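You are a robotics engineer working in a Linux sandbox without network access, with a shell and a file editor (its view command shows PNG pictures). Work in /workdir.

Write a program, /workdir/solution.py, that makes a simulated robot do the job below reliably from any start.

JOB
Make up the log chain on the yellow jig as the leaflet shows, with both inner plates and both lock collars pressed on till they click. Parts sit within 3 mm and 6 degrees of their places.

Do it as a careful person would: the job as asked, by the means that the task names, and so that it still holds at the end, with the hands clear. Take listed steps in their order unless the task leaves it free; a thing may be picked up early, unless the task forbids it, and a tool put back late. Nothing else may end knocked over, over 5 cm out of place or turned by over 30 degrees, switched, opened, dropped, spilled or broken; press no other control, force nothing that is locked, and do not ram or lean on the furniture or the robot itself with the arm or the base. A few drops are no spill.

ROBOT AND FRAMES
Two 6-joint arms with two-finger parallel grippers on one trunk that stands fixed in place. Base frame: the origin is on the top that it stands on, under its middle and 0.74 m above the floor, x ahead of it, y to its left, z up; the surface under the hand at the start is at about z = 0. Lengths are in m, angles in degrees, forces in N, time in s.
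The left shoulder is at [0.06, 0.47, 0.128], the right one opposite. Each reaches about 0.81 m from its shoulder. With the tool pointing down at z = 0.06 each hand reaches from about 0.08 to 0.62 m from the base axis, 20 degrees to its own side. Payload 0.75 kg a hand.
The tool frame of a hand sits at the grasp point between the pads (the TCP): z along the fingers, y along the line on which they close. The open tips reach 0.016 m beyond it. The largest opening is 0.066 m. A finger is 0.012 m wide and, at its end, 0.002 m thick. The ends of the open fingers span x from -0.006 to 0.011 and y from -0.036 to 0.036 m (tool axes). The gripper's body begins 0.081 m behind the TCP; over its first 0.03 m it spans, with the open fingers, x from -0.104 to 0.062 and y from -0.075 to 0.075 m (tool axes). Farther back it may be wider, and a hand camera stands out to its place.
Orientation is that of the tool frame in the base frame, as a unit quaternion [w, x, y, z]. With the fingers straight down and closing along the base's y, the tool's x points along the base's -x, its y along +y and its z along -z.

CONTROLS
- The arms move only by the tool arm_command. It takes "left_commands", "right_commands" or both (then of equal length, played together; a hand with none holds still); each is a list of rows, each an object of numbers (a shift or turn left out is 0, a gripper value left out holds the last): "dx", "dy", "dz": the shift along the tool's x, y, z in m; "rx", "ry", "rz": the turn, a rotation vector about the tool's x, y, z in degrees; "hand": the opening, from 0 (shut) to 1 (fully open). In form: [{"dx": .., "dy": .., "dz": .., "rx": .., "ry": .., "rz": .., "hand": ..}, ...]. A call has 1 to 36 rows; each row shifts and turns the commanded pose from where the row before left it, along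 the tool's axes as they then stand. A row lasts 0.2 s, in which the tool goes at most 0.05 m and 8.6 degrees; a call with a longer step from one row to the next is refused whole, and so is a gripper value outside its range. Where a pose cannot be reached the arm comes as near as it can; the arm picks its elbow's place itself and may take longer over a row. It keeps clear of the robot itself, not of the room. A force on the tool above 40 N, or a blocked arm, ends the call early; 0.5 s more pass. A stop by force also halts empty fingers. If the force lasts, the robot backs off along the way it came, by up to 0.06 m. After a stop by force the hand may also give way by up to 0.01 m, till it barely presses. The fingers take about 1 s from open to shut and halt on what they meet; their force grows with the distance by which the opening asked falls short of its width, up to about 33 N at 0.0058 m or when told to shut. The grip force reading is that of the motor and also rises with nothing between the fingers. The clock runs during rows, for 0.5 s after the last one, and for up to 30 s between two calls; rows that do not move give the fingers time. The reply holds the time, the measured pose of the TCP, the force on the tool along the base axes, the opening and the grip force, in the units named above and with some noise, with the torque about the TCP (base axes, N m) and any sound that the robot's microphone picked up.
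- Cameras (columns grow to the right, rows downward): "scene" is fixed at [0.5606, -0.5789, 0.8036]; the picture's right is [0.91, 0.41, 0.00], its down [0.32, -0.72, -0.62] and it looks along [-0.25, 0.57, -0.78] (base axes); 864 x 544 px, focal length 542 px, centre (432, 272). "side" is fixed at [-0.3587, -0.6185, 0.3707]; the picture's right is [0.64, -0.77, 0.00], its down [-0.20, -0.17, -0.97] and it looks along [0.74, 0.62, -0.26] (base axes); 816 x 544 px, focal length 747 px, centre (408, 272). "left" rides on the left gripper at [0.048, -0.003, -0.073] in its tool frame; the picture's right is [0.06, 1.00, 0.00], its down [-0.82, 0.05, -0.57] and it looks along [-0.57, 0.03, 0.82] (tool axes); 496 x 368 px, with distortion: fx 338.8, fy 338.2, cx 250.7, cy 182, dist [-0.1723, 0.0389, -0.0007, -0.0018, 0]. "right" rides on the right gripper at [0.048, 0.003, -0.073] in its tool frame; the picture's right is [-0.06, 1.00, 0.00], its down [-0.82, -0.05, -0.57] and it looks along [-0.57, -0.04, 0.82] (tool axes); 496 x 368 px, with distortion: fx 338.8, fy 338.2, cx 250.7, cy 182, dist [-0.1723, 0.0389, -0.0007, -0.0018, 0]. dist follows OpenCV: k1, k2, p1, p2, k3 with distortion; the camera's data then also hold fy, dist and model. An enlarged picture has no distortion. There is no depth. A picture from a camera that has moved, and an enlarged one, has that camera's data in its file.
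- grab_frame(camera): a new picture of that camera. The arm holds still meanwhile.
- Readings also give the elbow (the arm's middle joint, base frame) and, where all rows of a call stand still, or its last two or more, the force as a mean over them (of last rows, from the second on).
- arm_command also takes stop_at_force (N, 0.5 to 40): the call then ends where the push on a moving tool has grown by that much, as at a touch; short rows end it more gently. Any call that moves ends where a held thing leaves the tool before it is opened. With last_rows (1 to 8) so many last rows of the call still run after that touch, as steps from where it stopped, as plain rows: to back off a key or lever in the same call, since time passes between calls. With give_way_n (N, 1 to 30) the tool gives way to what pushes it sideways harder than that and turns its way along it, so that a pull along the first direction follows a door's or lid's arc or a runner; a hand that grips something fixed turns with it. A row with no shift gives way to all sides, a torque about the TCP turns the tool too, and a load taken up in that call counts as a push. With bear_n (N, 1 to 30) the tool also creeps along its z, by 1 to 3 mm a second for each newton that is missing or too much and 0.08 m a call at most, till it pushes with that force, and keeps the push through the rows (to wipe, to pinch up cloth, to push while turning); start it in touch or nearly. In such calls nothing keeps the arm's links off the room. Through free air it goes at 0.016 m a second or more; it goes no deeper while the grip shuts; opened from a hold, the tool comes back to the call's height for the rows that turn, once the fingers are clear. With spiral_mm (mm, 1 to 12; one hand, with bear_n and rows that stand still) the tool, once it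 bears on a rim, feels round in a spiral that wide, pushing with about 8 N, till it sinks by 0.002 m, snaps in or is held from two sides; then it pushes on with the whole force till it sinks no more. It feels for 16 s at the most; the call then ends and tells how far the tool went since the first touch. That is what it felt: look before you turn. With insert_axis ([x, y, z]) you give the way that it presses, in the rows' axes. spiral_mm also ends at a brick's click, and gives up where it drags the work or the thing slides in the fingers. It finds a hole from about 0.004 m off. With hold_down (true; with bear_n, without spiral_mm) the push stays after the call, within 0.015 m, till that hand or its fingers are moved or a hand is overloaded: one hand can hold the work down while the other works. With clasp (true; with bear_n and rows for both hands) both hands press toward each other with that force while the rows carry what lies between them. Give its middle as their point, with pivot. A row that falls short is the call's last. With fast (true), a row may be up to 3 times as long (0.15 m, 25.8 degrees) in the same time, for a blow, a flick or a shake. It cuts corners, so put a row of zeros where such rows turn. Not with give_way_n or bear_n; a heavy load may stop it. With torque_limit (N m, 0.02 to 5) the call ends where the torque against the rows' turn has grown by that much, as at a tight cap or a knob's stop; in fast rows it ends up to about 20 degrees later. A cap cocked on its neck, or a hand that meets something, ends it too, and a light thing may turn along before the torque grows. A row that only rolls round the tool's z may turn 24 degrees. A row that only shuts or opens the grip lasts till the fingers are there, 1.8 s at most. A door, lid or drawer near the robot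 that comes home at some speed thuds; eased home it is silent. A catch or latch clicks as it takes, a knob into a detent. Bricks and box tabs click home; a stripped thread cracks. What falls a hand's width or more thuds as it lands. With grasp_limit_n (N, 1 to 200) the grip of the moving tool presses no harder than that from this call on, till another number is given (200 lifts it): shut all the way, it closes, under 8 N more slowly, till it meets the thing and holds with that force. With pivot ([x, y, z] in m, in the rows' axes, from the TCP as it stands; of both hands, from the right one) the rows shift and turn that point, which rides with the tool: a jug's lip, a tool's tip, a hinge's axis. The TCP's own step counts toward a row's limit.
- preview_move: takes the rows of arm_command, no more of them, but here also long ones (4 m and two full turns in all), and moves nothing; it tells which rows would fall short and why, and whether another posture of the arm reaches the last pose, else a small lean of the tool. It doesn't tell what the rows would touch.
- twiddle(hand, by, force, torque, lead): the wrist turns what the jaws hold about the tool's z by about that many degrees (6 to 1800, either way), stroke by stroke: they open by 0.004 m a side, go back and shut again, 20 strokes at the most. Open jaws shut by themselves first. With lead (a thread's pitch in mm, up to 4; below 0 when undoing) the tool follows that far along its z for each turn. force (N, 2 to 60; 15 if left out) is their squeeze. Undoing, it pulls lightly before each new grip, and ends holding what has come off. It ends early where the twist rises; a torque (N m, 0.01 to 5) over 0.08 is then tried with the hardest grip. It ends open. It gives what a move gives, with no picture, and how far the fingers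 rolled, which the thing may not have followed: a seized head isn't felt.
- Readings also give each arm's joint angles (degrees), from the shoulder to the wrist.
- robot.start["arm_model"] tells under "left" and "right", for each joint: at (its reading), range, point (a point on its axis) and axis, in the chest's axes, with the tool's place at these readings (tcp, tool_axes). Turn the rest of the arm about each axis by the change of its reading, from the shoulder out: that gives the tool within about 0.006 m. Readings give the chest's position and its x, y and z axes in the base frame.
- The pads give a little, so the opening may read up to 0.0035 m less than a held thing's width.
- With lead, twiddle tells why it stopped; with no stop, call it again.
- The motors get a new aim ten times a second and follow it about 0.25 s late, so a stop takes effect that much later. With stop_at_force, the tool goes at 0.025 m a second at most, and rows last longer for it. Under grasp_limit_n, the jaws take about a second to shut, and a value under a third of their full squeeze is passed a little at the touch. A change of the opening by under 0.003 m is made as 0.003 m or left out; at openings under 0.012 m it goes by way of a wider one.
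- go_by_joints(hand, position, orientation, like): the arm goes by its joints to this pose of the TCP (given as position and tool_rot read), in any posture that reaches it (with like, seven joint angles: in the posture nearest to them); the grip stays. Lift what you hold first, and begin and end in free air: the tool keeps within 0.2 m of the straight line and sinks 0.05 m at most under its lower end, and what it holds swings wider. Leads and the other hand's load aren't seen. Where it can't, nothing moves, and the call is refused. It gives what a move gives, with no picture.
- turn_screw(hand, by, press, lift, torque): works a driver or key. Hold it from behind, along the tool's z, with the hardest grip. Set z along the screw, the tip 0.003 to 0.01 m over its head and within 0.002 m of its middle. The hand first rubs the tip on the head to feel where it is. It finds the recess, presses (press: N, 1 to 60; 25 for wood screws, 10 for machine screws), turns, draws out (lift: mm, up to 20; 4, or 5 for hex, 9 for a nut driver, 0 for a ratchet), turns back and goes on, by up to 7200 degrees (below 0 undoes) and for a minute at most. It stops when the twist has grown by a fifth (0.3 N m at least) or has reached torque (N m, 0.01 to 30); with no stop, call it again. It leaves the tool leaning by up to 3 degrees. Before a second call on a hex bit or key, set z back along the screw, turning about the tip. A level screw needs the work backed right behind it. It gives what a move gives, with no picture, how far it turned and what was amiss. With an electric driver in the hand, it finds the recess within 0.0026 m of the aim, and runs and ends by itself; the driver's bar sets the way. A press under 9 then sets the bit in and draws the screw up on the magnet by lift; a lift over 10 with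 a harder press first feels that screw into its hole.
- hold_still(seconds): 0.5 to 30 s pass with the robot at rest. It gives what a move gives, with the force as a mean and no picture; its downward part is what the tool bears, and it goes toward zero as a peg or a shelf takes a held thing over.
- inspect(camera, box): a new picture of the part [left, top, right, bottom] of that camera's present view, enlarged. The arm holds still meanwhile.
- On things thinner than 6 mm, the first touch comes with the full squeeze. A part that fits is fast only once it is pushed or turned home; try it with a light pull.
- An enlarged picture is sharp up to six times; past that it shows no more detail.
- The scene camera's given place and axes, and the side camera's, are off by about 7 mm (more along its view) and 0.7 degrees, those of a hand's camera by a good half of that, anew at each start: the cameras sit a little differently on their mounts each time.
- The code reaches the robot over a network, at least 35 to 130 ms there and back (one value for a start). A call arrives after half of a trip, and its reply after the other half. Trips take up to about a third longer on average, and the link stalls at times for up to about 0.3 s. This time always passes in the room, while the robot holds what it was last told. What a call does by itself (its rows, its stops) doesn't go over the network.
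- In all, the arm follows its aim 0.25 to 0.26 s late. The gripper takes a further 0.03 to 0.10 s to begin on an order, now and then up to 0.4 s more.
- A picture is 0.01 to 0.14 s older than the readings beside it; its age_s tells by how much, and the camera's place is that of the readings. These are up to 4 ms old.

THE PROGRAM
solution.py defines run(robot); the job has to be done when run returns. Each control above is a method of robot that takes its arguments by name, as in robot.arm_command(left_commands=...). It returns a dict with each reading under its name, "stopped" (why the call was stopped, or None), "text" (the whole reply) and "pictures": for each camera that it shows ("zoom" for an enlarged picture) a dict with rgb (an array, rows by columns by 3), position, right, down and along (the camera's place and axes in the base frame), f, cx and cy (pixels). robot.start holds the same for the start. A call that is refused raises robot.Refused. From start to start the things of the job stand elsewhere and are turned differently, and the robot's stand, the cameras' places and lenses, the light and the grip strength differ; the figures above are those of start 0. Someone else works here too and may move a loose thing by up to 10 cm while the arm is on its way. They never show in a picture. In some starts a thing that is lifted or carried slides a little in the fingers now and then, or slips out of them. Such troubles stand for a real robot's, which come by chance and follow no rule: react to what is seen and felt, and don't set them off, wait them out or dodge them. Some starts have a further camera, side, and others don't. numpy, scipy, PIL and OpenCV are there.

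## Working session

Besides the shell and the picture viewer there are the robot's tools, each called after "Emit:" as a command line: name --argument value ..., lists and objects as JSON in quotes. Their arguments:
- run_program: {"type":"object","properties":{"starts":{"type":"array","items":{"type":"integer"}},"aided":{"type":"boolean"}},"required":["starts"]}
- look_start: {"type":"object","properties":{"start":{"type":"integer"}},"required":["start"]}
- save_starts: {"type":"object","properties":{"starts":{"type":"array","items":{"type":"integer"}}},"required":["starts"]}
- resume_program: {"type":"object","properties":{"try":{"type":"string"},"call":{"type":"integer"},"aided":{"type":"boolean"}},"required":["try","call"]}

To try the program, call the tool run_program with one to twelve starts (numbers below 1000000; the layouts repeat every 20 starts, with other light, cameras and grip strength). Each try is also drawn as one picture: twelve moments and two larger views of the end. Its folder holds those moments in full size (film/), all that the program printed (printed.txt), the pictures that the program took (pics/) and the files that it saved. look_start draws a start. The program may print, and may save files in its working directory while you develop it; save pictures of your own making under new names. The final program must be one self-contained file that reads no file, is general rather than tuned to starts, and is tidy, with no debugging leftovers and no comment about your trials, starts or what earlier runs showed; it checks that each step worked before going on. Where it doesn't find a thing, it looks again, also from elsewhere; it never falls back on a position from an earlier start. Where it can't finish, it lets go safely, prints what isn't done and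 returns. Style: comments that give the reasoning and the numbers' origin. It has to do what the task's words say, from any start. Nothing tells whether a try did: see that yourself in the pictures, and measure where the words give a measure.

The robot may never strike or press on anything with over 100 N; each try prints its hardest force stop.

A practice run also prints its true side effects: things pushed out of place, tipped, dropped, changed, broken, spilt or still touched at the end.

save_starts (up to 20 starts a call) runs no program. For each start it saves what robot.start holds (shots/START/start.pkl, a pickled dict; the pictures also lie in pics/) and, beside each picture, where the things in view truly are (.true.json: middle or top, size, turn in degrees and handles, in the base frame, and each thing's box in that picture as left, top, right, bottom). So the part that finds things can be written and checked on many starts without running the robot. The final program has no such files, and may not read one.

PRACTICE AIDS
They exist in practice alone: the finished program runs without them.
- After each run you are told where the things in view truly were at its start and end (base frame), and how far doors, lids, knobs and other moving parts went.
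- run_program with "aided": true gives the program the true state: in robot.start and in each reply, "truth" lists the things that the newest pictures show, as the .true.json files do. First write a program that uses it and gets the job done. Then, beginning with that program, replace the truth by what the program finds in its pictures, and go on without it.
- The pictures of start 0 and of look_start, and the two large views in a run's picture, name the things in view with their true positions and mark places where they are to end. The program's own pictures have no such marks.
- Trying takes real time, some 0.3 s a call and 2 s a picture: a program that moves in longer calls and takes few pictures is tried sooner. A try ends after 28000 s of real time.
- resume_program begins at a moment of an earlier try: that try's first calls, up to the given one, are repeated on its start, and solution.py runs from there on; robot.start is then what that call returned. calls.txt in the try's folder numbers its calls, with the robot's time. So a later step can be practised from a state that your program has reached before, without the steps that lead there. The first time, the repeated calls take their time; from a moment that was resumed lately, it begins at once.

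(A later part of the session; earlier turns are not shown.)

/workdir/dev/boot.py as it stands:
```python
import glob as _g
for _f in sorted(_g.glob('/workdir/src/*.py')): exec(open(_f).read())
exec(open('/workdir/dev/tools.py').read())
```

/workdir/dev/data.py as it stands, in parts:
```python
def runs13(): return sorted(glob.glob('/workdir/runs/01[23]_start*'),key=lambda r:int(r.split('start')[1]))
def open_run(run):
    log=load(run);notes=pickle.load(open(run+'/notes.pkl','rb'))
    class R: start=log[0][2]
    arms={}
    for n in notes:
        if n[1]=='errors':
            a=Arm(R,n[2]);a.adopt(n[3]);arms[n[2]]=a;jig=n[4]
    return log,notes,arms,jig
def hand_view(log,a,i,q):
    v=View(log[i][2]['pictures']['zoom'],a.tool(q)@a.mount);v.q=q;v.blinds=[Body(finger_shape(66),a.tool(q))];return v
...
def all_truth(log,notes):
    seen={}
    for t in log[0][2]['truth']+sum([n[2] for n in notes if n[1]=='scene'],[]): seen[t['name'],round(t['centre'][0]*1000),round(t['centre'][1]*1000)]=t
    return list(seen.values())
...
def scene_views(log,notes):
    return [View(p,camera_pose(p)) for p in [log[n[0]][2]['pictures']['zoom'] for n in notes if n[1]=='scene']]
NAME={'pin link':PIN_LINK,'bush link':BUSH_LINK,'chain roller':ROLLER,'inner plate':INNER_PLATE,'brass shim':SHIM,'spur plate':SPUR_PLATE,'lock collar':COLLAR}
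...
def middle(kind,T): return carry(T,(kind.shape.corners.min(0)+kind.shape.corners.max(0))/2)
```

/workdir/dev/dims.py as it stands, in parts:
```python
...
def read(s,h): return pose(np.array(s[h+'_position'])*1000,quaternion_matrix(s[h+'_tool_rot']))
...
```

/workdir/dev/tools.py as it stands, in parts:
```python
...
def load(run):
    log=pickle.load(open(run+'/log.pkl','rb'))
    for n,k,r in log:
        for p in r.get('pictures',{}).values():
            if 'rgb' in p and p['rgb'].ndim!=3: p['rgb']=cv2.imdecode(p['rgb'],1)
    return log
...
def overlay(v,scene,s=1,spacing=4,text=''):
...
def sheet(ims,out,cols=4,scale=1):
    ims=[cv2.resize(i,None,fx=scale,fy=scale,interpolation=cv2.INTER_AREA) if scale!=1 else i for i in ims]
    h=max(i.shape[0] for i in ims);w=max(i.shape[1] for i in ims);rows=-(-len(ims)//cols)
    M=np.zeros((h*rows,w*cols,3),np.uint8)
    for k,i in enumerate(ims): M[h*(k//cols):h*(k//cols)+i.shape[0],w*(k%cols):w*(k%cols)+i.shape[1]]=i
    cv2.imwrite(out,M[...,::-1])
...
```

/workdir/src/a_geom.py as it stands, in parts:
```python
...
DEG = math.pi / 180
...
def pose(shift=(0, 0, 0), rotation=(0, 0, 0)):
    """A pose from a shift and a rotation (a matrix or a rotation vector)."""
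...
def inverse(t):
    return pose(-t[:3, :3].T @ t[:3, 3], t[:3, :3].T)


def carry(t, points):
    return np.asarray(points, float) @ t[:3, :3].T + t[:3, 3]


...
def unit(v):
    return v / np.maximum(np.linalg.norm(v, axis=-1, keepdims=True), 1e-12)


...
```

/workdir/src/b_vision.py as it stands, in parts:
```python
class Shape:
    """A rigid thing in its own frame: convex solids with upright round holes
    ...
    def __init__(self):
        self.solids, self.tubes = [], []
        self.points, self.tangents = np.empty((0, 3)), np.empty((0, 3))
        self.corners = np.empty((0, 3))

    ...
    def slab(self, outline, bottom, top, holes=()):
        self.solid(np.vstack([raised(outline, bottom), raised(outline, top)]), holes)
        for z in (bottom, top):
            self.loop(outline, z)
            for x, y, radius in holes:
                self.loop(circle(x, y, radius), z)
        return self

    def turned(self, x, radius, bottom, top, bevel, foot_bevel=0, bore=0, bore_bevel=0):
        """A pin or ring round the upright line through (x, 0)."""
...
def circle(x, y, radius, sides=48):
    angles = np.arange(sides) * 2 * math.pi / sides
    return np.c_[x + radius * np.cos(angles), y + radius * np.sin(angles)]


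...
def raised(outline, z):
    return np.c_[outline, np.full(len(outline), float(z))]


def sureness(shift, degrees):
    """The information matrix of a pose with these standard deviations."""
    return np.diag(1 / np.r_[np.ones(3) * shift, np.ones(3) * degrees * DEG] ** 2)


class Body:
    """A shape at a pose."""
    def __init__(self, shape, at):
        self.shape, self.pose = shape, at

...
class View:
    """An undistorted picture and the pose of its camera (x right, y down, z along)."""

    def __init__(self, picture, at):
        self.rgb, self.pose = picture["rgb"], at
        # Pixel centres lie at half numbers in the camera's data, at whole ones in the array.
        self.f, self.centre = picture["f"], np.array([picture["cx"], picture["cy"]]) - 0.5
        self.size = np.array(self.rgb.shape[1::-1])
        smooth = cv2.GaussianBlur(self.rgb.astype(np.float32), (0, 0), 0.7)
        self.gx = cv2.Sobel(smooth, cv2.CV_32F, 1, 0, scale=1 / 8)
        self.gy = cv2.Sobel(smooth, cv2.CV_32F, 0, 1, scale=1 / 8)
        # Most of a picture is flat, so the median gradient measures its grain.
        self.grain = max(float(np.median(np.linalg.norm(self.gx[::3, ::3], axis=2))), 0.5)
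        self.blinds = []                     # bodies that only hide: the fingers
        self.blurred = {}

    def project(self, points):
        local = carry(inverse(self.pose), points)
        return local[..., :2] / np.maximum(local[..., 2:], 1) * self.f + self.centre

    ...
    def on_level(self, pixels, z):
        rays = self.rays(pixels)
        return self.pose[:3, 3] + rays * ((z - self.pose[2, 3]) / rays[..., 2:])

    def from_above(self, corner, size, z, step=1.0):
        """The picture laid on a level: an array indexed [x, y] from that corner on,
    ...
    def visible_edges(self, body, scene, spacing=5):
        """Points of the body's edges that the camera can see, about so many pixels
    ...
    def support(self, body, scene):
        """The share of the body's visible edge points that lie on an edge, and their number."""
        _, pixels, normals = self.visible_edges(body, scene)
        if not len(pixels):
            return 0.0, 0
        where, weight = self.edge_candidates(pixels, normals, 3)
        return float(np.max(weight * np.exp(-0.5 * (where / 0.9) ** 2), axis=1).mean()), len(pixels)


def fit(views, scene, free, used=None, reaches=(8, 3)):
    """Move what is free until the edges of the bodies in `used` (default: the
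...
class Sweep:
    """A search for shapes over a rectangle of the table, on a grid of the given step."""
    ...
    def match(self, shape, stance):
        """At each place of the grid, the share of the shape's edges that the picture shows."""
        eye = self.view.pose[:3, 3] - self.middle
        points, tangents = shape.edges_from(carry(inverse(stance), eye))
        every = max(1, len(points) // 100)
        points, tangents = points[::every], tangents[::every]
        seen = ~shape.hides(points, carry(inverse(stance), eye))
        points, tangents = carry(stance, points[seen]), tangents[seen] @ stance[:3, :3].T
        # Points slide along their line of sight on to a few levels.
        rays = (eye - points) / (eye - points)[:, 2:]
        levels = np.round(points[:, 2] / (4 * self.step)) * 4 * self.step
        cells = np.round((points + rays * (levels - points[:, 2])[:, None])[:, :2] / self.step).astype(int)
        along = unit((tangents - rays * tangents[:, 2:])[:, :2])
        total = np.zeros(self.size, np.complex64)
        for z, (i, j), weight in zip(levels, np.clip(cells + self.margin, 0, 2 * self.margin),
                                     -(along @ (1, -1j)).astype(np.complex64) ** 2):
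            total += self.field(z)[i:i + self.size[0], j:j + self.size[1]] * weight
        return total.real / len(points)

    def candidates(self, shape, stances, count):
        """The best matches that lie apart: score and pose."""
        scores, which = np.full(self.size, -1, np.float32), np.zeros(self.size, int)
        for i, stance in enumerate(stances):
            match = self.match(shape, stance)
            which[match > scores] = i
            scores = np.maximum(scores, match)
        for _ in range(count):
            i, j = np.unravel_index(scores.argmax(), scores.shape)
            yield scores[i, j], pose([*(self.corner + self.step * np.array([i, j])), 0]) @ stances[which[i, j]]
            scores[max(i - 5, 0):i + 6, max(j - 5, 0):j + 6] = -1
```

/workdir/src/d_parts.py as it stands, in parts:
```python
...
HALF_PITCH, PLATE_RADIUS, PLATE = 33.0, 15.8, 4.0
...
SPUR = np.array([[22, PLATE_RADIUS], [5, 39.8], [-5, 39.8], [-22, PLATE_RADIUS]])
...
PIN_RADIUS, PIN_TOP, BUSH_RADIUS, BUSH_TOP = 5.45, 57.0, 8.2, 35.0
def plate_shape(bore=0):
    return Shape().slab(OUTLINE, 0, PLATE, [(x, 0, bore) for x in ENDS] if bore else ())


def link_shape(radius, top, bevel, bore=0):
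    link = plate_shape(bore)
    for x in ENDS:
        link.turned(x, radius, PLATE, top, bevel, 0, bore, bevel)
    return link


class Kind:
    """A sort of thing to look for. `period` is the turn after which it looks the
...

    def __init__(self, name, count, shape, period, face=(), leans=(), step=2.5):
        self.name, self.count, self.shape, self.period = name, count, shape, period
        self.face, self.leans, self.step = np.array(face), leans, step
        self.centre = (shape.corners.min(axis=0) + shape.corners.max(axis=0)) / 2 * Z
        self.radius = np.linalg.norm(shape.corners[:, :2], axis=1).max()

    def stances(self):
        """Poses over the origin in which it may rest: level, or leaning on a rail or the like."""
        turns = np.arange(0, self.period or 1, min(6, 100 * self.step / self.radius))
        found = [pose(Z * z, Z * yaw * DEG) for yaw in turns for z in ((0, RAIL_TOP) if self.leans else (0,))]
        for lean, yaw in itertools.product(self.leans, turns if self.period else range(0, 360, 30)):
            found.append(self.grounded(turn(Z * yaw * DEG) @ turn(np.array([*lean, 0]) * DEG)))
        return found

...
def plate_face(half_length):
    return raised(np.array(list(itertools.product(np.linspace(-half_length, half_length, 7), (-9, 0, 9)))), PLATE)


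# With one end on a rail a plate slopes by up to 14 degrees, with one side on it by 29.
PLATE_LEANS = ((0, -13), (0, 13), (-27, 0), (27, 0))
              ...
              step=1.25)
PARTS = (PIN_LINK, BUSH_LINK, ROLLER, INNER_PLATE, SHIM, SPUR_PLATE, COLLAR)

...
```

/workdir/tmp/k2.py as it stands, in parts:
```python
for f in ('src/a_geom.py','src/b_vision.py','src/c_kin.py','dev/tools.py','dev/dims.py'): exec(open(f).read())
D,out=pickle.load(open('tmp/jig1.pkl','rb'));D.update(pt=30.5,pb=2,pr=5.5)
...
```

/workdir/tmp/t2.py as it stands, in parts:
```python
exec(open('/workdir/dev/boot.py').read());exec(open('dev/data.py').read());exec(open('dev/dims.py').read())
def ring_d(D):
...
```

```bash
cd /workdir && python3 - <<'E'
s=open('src/b_vision.py').read()
s=s.replace('''        total = np.zeros(self.size, np.complex64)
        for z, (i, j), weight in zip(levels, np.clip(cells + self.margin, 0, 2 * self.margin),
                                     -(along @ (1, -1j)).astype(np.complex64) ** 2):
''','''        weights = -(along @ (1, -1j)).astype(np.complex64) ** 2
        total = np.zeros(self.size, np.complex64)
        # With their mean taken off, the wood's parallel lines score nothing.
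        for z, (i, j), weight in zip(levels, np.clip(cells + self.margin, 0, 2 * self.margin), weights - weights.mean()):
''')
a=s.index("    def candidates(self")
s=s[:a]+'''    def candidates(self, kind, stances, count):
        """The best matches that lie apart: score and pose."""
        scores, which = np.zeros(self.size, np.float32), np.zeros(self.size, int)
        for i, stance in enumerate(stances):
            match = self.match(kind.shape, stance)
            which[match > scores] = i
            scores = np.maximum(scores, match)
        if kind.tint:
            image, _ = self.view.from_above(self.corner, self.size, 8, self.step)
            near = cv2.blur(self.view.tinted(image, kind.tint).astype(np.float32), (int(2 * kind.radius / self.step),) * 2)
            scores *= np.minimum(near / 0.12, 1)
        for _ in range(count):
            i, j = np.unravel_index(scores.argmax(), scores.shape)
            if scores[i, j] < 0.2:
                return
            yield pose([*(self.corner + self.step * np.array([i, j])), 0]) @ stances[which[i, j]]
            scores[max(i - 5, 0):i + 6, max(j - 5, 0):j + 6] = 0
'''
s=s.replace('''        return float(np.max(weight * np.exp(-0.5 * (where / 0.9) ** 2), axis=1).mean()), len(pixels)
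''','''        hits = np.max(weight * np.exp(-0.5 * (where / 0.9) ** 2), axis=1)
        # The four directions count about alike, so long straight sides can't outvote the rest.
        directions = np.round(np.arctan2(*normals.T) / (45 * DEG)).astype(int) % 4
        counts = np.bincount(directions, minlength=4) + len(hits) / 100
        return float(np.average(np.bincount(directions, hits, 4) / counts, weights=counts ** 0.3)), len(pixels)

    def tinted(self, rgb, tint):
        """Which of these colours have the tint: ranges of red over green and of green
        over blue, as logarithms and taken against the table, which undoes the colour cast."""
        chroma = -np.diff(np.log(rgb + 8.0) - np.log(self.table + 8.0))
        return np.all((chroma > np.array(tint)[:, 0]) & (chroma < np.array(tint)[:, 1]), axis=-1) | (rgb[..., 1] > 245)

    def colours(self, points):
        return cv2.remap(self.rgb, self.project(points).astype(np.float32)[None], None, cv2.INTER_LINEAR)[0]
''')
s=s.replace("def __init__(self, picture, at):\n        self.rgb, self.pose = picture[\"rgb\"], at\n","def __init__(self, picture, at, table=None):\n        self.rgb, self.pose = picture[\"rgb\"], at\n        self.table = table                   # the table's colour in this camera\n")
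open('src/b_vision.py','w').write(s)
s=open('src/d_parts.py').read()
s=s.replace("face=(), leans=(), step=2.5):","face=(), tint=None, leans=(), step=2.5):").replace("self.face, self.leans, self.step = np.array(face), leans, step","self.face, self.tint, self.leans, self.step = np.array(face), tint, leans, step")
a=s.index("# With one end on a rail");b=s.index("PARTS = (")
s=s[:a]+'''# Tints against the wood (see View.tinted); each leaves about half of what is seen as margin.
STEEL, BRASS = ((-0.25, 0.02), (-0.35, 0.0)), ((-0.1, 0.25), (0.1, 2))
RED, BLUE = ((0.25, 2), (-0.3, 0.3)), ((-2, -0.22), (-2, -0.25))
# With one end on a rail a plate slopes by up to 14 degrees, with one side on it by 29.
PLATE_LEANS = ((0, -13), (0, 13), (-27, 0), (27, 0))
PIN_LINK = Kind("pin link", 1, link_shape(PIN_RADIUS, PIN_TOP, 1.5), 180, plate_face(20), STEEL)
BUSH_LINK = Kind("bush link", 2, link_shape(BUSH_RADIUS, BUSH_TOP, 0.6, 5.9), 180, plate_face(20), STEEL)
ROLLER = Kind("roller", 4, Shape().turned(0, 14, 0, 26, 1, 1, 9, 1), 0, raised(circle(0, 0, 11.5, 16), 26), STEEL,
              step=1.25)
INNER_PLATE = Kind("inner plate", 2, plate_shape(8.75), 180, plate_face(20), STEEL, PLATE_LEANS)
SHIM = Kind("shim", 2, Shape().slab(circle(0, 0, 12.2), 0, 2, [(0, 0, 6.55)]), 0, raised(circle(0, 0, 9.4, 16), 2),
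            BRASS, ((18, 0), (35, 0), (52, 0)), step=1.25)
SPUR_PLATE = Kind("spur plate", 1, plate_shape(5.9).slab(SPUR, 0, PLATE), 360, plate_face(20), RED, PLATE_LEANS[:2])
COLLAR = Kind("lock collar", 2, Shape().turned(0, 10.6, 0, 11, 1, 1, 5.8, 1), 0, raised(circle(0, 0, 8.2, 16), 11),
              BLUE, step=1.25)
'''+s[b:]
open('src/d_parts.py','w').write(s)
E
cat > tmp/t3.py <<'E'
exec(open('/workdir/dev/boot.py').read());exec(open('dev/data.py').read());import time
out=pickle.load(open('tmp/scene_true.pkl','rb'));rows=[];tm={}
tiles=[np.array([[x[0],y[0]],[x[1],y[1]]],float) for x in ((30,320),(280,570)) for y in ((-380,-80),(-120,180),(140,440))]
for run in runs13()[int(sys.argv[1])::2]:
    log,notes,arms,jig=open_run(run);T=all_truth(log,notes);V=scene_views(log,notes);C,J=out[run];jobs=[]
    tab=np.median(np.vstack([v.rgb[::5,::5].reshape(-1,3) for v in V]),0)
    for v,area in zip(V[1:],tiles): v.pose=C;v.table=tab;jobs.append(('scene',v,area))
    for side,a in arms.items():
        H=[hand_view(log,a,n[0],n[3]) for n in notes if n[1] in('tour','close') and n[2]==side]
        for v in H: v.pose=J@inverse(jig)@v.pose;v.blinds[0].pose=J@inverse(jig)@v.blinds[0].pose
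        im,seen=H[0].from_above((50,-300),(100,150),0,4);tab=np.median(im[seen],0)
        for k,v in enumerate(H):
            v.table=tab;p=v.on_level(np.array([[0,0],[1,0],[1,.6],[0,.6]])*v.size,0)[:,:2];c=v.pose[:2,3]
            area=np.array([np.maximum(np.maximum(p.min(0),c-200),(20,-380)),np.minimum(np.minimum(p.max(0),c+200),(570,440))])
            if (k<2 or k>8) and (area[1]>area[0]).all(): jobs.append(('wide' if k<2 else 'close',v,area))
    for what,v,area in jobs:
        S={1.25:Sweep(v,area,1.25,30),2.5:Sweep(v,area,2.5,65)};got=[]
        for kind in PARTS:
            for P in S[kind.step].candidates(kind,kind.stances(),kind.count+2):
                b=Body(kind.shape,P);flat=P[2,2]>.999;px=v.f/np.linalg.norm(P[:3,3]-v.pose[:3,3])*kind.step
                fit([v],[b],{b:sureness([4,4,3],[.5,.5,5]) if flat else sureness(4,7)},reaches=[r for r in (24,12) if r<px*4]+[7,4,3]);su=v.support(b,[b])
                tint=v.tinted(v.colours(carry(b.pose,kind.face)),kind.tint).mean()
                bl,v.blinds=v.blinds,[];h=v.holds;v.holds=lambda p:np.ones(len(p),bool);n=len(v.visible_edges(b,[b])[0]);v.blinds=bl;del v.holds
                d=[(np.linalg.norm(np.cross(middle(kind,b.pose)-np.array(t['centre'])*1000,unit(b.pose[:3,3]-v.pose[:3,3]))),t['centre']) for t in T if NAME.get(t['name']) is kind]
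                got.append(dict(run=run,what=what,kind=kind.name,s=su[0],seen=su[1]/n,tint=tint,d=min(d,default=(999,0))[0],id=str(min(d,default=(999,0))[1]),pose=b.pose,im=None))
                g=got[-1]
                if (g['d']>6 and g['s']>.5 and tint>.5 and g['seen']>.6) or (g['d']<6 and (g['s']<.55 or tint<.5) and g['seen']>.6):
                    c=v.project(middle(kind,b.pose));s=150/(2.6*kind.radius*px/kind.step);im=np.pad(overlay(v,[b],s,5),((200,200),(200,200),(0,0)));c=((c+.5)*s).astype(int)
                    g['im']=cv2.putText(im[c[1]+125:c[1]+275,c[0]+125:c[0]+275].copy(),'%s %s %.2f %.1f'%(run.split('start')[1],kind.name[:4],g['s'],tint),(2,12),0,.42,(255,255,0),1,16)
        rows+=got
pickle.dump(rows,open('tmp/rows%s.pkl'%sys.argv[1],'wb'))
E
export OPENBLAS_NUM_THREADS=1; time (python3 tmp/t3.py 0 & python3 tmp/t3.py 1; wait)
cat > tmp/t4.py <<'E'
exec(open('/workdir/dev/boot.py').read())
rows=sum([pickle.load(open('tmp/rows%d.pkl'%i,'rb')) for i in (0,1)],[])
for w in ('scene','wide','close'):
  for k in PARTS:
    R=[r for r in rows if r['kind']==k.name and r['what']==w and r['seen']>.6];best={}
    for r in R:
        if r['d']<6: best[r['run'],r['id']]=max(best.get((r['run'],r['id']),0),r['s']*(r['tint']>.5))
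    f=sorted([r['s'] for r in R if r['d']>6 and r['tint']>.5])[::-1]
    print(w,k.name,len(best),'true',np.array(sorted(best.values())[:5]),'false',np.array(f[:5]))
sheet([r['im'] for r in rows if r['im'] is not None and r['d']>6][:50],'tmp/o.png',10)
sheet([r['im'] for r in rows if r['im'] is not None and r['d']<6][:50],'tmp/o1.png',10)
E
python3 tmp/t4.py
```

```text
scene pin link 13 true [0.51 0.74 0.75 0.76 0.77] false [0.46 0.43 0.43 0.43 0.42]
scene bush link 25 true [0.63 0.64 0.65 0.65 0.66] false [0.44 0.43 0.42 0.41 0.4 ]
scene roller 51 true [0.42 0.64 0.64 0.65 0.65] false [0.39 0.39 0.38 0.37 0.36]
scene inner plate 26 true [0.27 0.45 0.5  0.52 0.54] false [0.55 0.54 0.52 0.52 0.52]
scene shim 25 true [0.46 0.61 0.62 0.7  0.7 ] false [0.53 0.53 0.52 0.51 0.51]
scene spur plate 10 true [0.64 0.73 0.73 0.75 0.77] false [0.34 0.34 0.33 0.32 0.32]
scene lock collar 23 true [0.   0.   0.54 0.68 0.7 ] false [0.27 0.23 0.23 0.23 0.21]
wide pin link 0 true [] false [0.45 0.41 0.28 0.26 0.26]
wide bush link 1 true [0.64] false [0.38 0.34 0.32 0.29 0.29]
wide roller 17 true [0.57 0.58 0.6  0.6  0.6 ] false [0.43 0.42 0.41 0.4  0.38]
wide inner plate 3 true [0.   0.35 0.81] false [0.65 0.52 0.51 0.49 0.46]
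wide shim 13 true [0.   0.49 0.59 0.63 0.74] false [0.67 0.65 0.61 0.6  0.6 ]
wide spur plate 0 true [] false [0.42 0.34]
wide lock collar 12 true [0.46 0.72 0.73 0.74 0.75] false [0.55 0.48 0.44]
close pin link 12 true [0.67 0.74 0.74 0.75 0.77] false [0.42 0.42 0.41 0.4  0.4 ]
close bush link 23 true [0.   0.   0.54 0.56 0.57] false [0.46 0.43 0.42 0.42 0.4 ]
close roller 51 true [0.59 0.7  0.71 0.72 0.73] false [0.34 0.33 0.32 0.31 0.31]
close inner plate 16 true [0 0 0 0 0] false [0.54 0.53 0.53 0.52 0.51]
close shim 23 true [0.   0.   0.61 0.63 0.68] false [0.44 0.38 0.37 0.35 0.35]
close spur plate 11 true [0.   0.37 0.75 0.75 0.76] false [0.53 0.41 0.38 0.26 0.24]
close lock collar 19 true [0.54 0.72 0.79 0.8  0.8 ] false [0.61 0.56 0.44 0.29 0.23]
real	2m10.131s
user	4m2.309s
sys	0m0.842s
```

View /workdir/tmp/o.png

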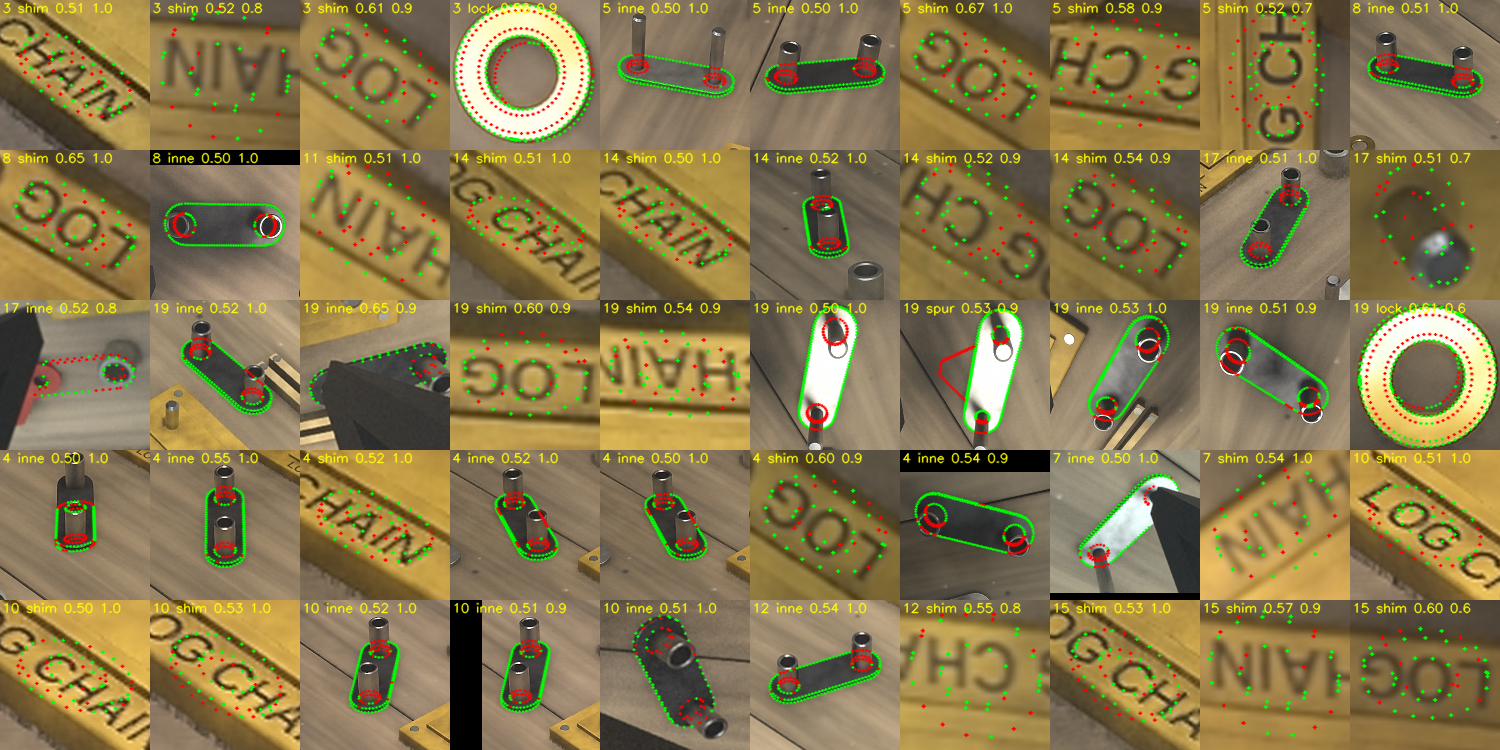

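View /workdir/tmp/o1.png

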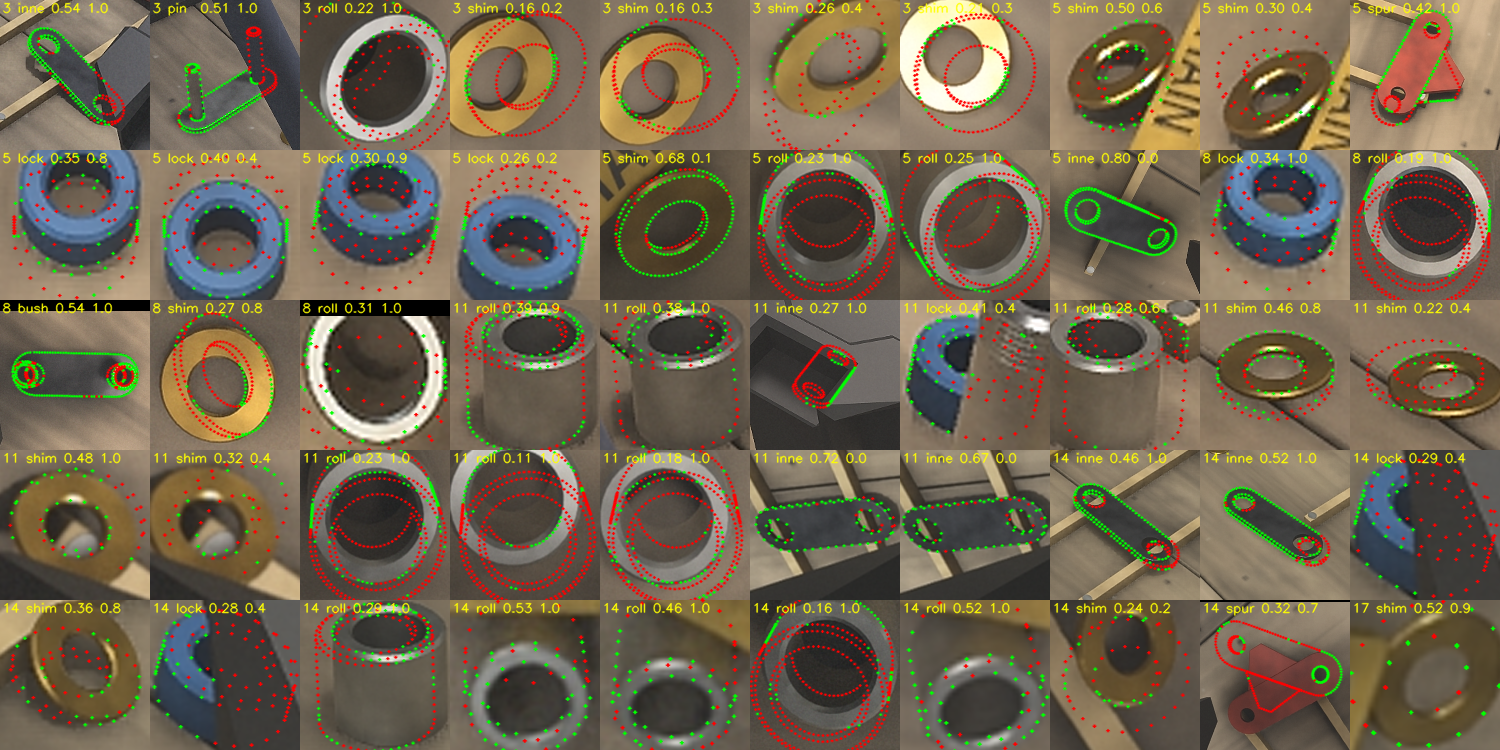

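```bash
cd /workdir && cat dev/exp5.py; cat > tmp/t1.py <<'E'
exec(open('/workdir/dev/boot.py').read());exec(open('dev/data.py').read())
R=[]
for run in runs13():
    notes=pickle.load(open(run+'/notes.pkl','rb'))
    for side in ('left','right'):
        l=[(n[3],n[4]) for n in notes if n[1]=='lag' and n[2]==side]
        if len(l)<8: continue
        q=np.array([a for a,b in l]);d=np.array([b for a,b in l])/DEG
        f=np.sin(q[:,1]+q[:,2]);r=np.sin(q[:,1])+f
        print(run[-7:],side,'sh/r %.2f sd %.2f'%((d[:,1]@r)/(r@r),(d[:,1]-r*(d[:,1]@r)/(r@r)).std()),'mean',d.mean(0),'sd',d.std(0))
print(load(run)[10][2]['text'])
E
python3 tmp/t1.py
```

```text
def fuse(K,s,h):
    q=K.angles(s[h+'_joint angles']);T,p,a=K.chain(q);R=read(s,h)
    J=np.vstack([np.cross(a,T[:3,3]-p).T,a.T]);Je=np.cross(a,p[2]-p).T*[1,1,0,0,0,0]
    A=np.vstack([J[:3]/.1,J[3:]/(.08*DEG),Je/.15,np.eye(6)/(.05*DEG)])
    b=np.r_[(R[:3,3]-T[:3,3])/.1,turn_of(R[:3,:3]@T[:3,:3].T)/(.08*DEG),(np.array(s[h+'_elbow'])*1000-p[2])/.15,np.zeros(6)]
    return q+np.linalg.lstsq(A,b,rcond=None)[0]
def quat(R):
    v=turn_of(R);a=np.linalg.norm(v);return [math.cos(a/2),*(unit(v)*math.sin(a/2))]
def main(L):
    h='left';a=Arm(L,h);K=a.K;rng=np.random.default_rng(1);b=Arm(L,'right');b.go(pose([330,-420,200],DOWN));t0=time.time()
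    def now(): return fuse(K,L.s,h)
    for P in ([300,30,100],[230,230,100],[370,20,100]):
        T=pose(P,turn(Z*rng.uniform(-1,1))@DOWN);a.go(T,still=2)
        rad=unit((T[:3,3]-K.shoulder)*[1,1,0]);tan=np.cross(Z,rad);B=np.array([rad,tan,Z])
        def err(T1): d=K.tool(now());return np.r_[B@(d[:3,3]-T1[:3,3]),(B@turn_of(d[:3,:3]@T1[:3,:3].T))[2]/DEG]
        for name,up,side,n,pw,still in (('a',24,9,8,2,0),('b',24,0,8,2,0),('c',24,9,14,2,1),('d',24,9,5,1,1)):
            E=[];E2=[]
            for k in range(7):
                T1=T.copy();T1[:3,3]+=rng.normal(0,1.5,3)
                offs=[(Z*up+tan*side)*s for s in (.4,.8,1)]+[(Z*up+tan*side)*s**pw for s in np.linspace(1,0,n+1)[1:]]+[Z*0]*still
                a.send([K.solve(pose(o)@T1) for o in offs]);E.append(err(T1))
                a.send([K.solve(pose(-Z*d)@T1) for d in (1,2.5,4,5.5,6.5,7)]);E2.append(err(pose(-7*Z)@T1)-E[-1])
            print(P[0],name,np.mean(E,0),'sd',np.std(E,0),'| then',np.mean(E2,0),np.std(E2,0))
    print(time.time()-t0,L.s['clock'])
_start3 left sh/r -0.53 sd 0.55 mean [ 0.02 -0.7  -0.53 -0.03  0.11 -0.01] sd [0.28 0.54 0.48 0.23 0.21 0.27]
_start4 left sh/r -0.64 sd 0.63 mean [-0.05 -0.9  -0.6  -0.05  0.06 -0.01] sd [0.28 0.65 0.55 0.15 0.28 0.26]
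_start4 right sh/r -0.73 sd 0.66 mean [ 0.02 -1.14 -0.4   0.14 -0.12 -0.12] sd [0.3  0.64 0.49 0.17 0.23 0.43]
_start5 left sh/r -0.77 sd 0.62 mean [ 0.03 -1.08 -0.37 -0.04 -0.03  0.06] sd [0.34 0.62 0.39 0.25 0.16 0.35]
_start5 right sh/r -0.70 sd 0.66 mean [-0.12 -1.13 -0.59  0.02  0.03 -0.18] sd [0.24 0.66 0.44 0.13 0.29 0.34]
_start7 left sh/r -0.44 sd 0.61 mean [-0.02 -0.64 -0.84 -0.14  0.22  0.07] sd [0.33 0.59 0.57 0.19 0.24 0.37]
_start7 right sh/r -0.59 sd 0.69 mean [-0.12 -0.87 -0.68  0.13  0.1  -0.06] sd [0.33 0.67 0.57 0.2  0.22 0.32]
_start8 left sh/r -0.65 sd 0.66 mean [ 0.08 -0.94 -0.52 -0.14 -0.06  0.15] sd [0.23 0.69 0.54 0.25 0.29 0.42]
_start8 right sh/r -0.78 sd 0.70 mean [-0.04 -1.29 -0.54  0.11  0.09 -0.08] sd [0.3  0.66 0.41 0.21 0.2  0.33]
start10 left sh/r -0.58 sd 0.71 mean [ 0.05 -0.89 -0.65 -0.09  0.01  0.01] sd [0.23 0.69 0.64 0.21 0.31 0.35]
start10 right sh/r -0.59 sd 0.75 mean [-0.09 -0.96 -0.63  0.08  0.09 -0.03] sd [0.24 0.66 0.72 0.14 0.33 0.4 ]
start11 left sh/r -0.58 sd 0.67 mean [ 0.06 -0.89 -0.65 -0.11  0.08  0.08] sd [0.27 0.63 0.53 0.29 0.24 0.39]
start11 right sh/r -0.77 sd 0.67 mean [-0.09 -1.28 -0.44  0.09 -0.13 -0.04] sd [0.24 0.62 0.56 0.21 0.3  0.36]
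start12 left sh/r -0.61 sd 0.69 mean [-0.03 -0.93 -0.63 -0.03  0.06  0.02] sd [0.21 0.64 0.59 0.24 0.31 0.34]
start12 right sh/r -0.71 sd 0.76 mean [-0.11 -1.16 -0.4   0.03 -0.2  -0.14] sd [0.27 0.74 0.61 0.16 0.26 0.41]
start14 left sh/r -0.62 sd 0.64 mean [-0.02 -0.83 -0.47 -0.05 -0.02  0.  ] sd [0.36 0.61 0.52 0.29 0.25 0.28]
start14 right sh/r -0.77 sd 0.66 mean [ 0.08 -1.22 -0.53  0.04 -0.06 -0.03] sd [0.37 0.63 0.46 0.19 0.26 0.31]
start15 left sh/r -0.59 sd 0.69 mean [-0.01 -0.91 -0.57 -0.03  0.01 -0.  ] sd [0.27 0.66 0.6  0.2  0.29 0.34]
start15 right sh/r -0.94 sd 0.54 mean [-0.1  -1.47 -0.22  0.05 -0.11 -0.18] sd [0.19 0.59 0.54 0.2  0.44 0.32]
start17 left sh/r -0.63 sd 0.73 mean [-0.03 -1.03 -0.81 -0.1   0.17  0.05] sd [0.29 0.68 0.64 0.24 0.28 0.31]
start17 right sh/r -0.61 sd 0.70 mean [ 0.01 -1.   -0.67  0.08 -0.01 -0.12] sd [0.25 0.66 0.59 0.19 0.3  0.28]
start18 left sh/r -0.73 sd 0.70 mean [ 0.05 -1.07 -0.41 -0.11 -0.01  0.15] sd [0.31 0.65 0.56 0.2  0.19 0.42]
start18 right sh/r -0.81 sd 0.83 mean [ 0.03 -1.34 -0.41  0.02  0.02 -0.01] sd [0.25 0.78 0.65 0.22 0.33 0.38]
start19 left sh/r -0.62 sd 0.78 mean [ 0.02 -1.02 -0.7  -0.02  0.17  0.08] sd [0.23 0.74 0.81 0.23 0.29 0.37]
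start19 right sh/r -0.51 sd 0.70 mean [-0.03 -0.85 -0.6   0.01  0.02 -0.09] sd [0.36 0.64 0.6  0.23 0.31 0.37]
2.12 times; it has an f, cx and cy of its own
```

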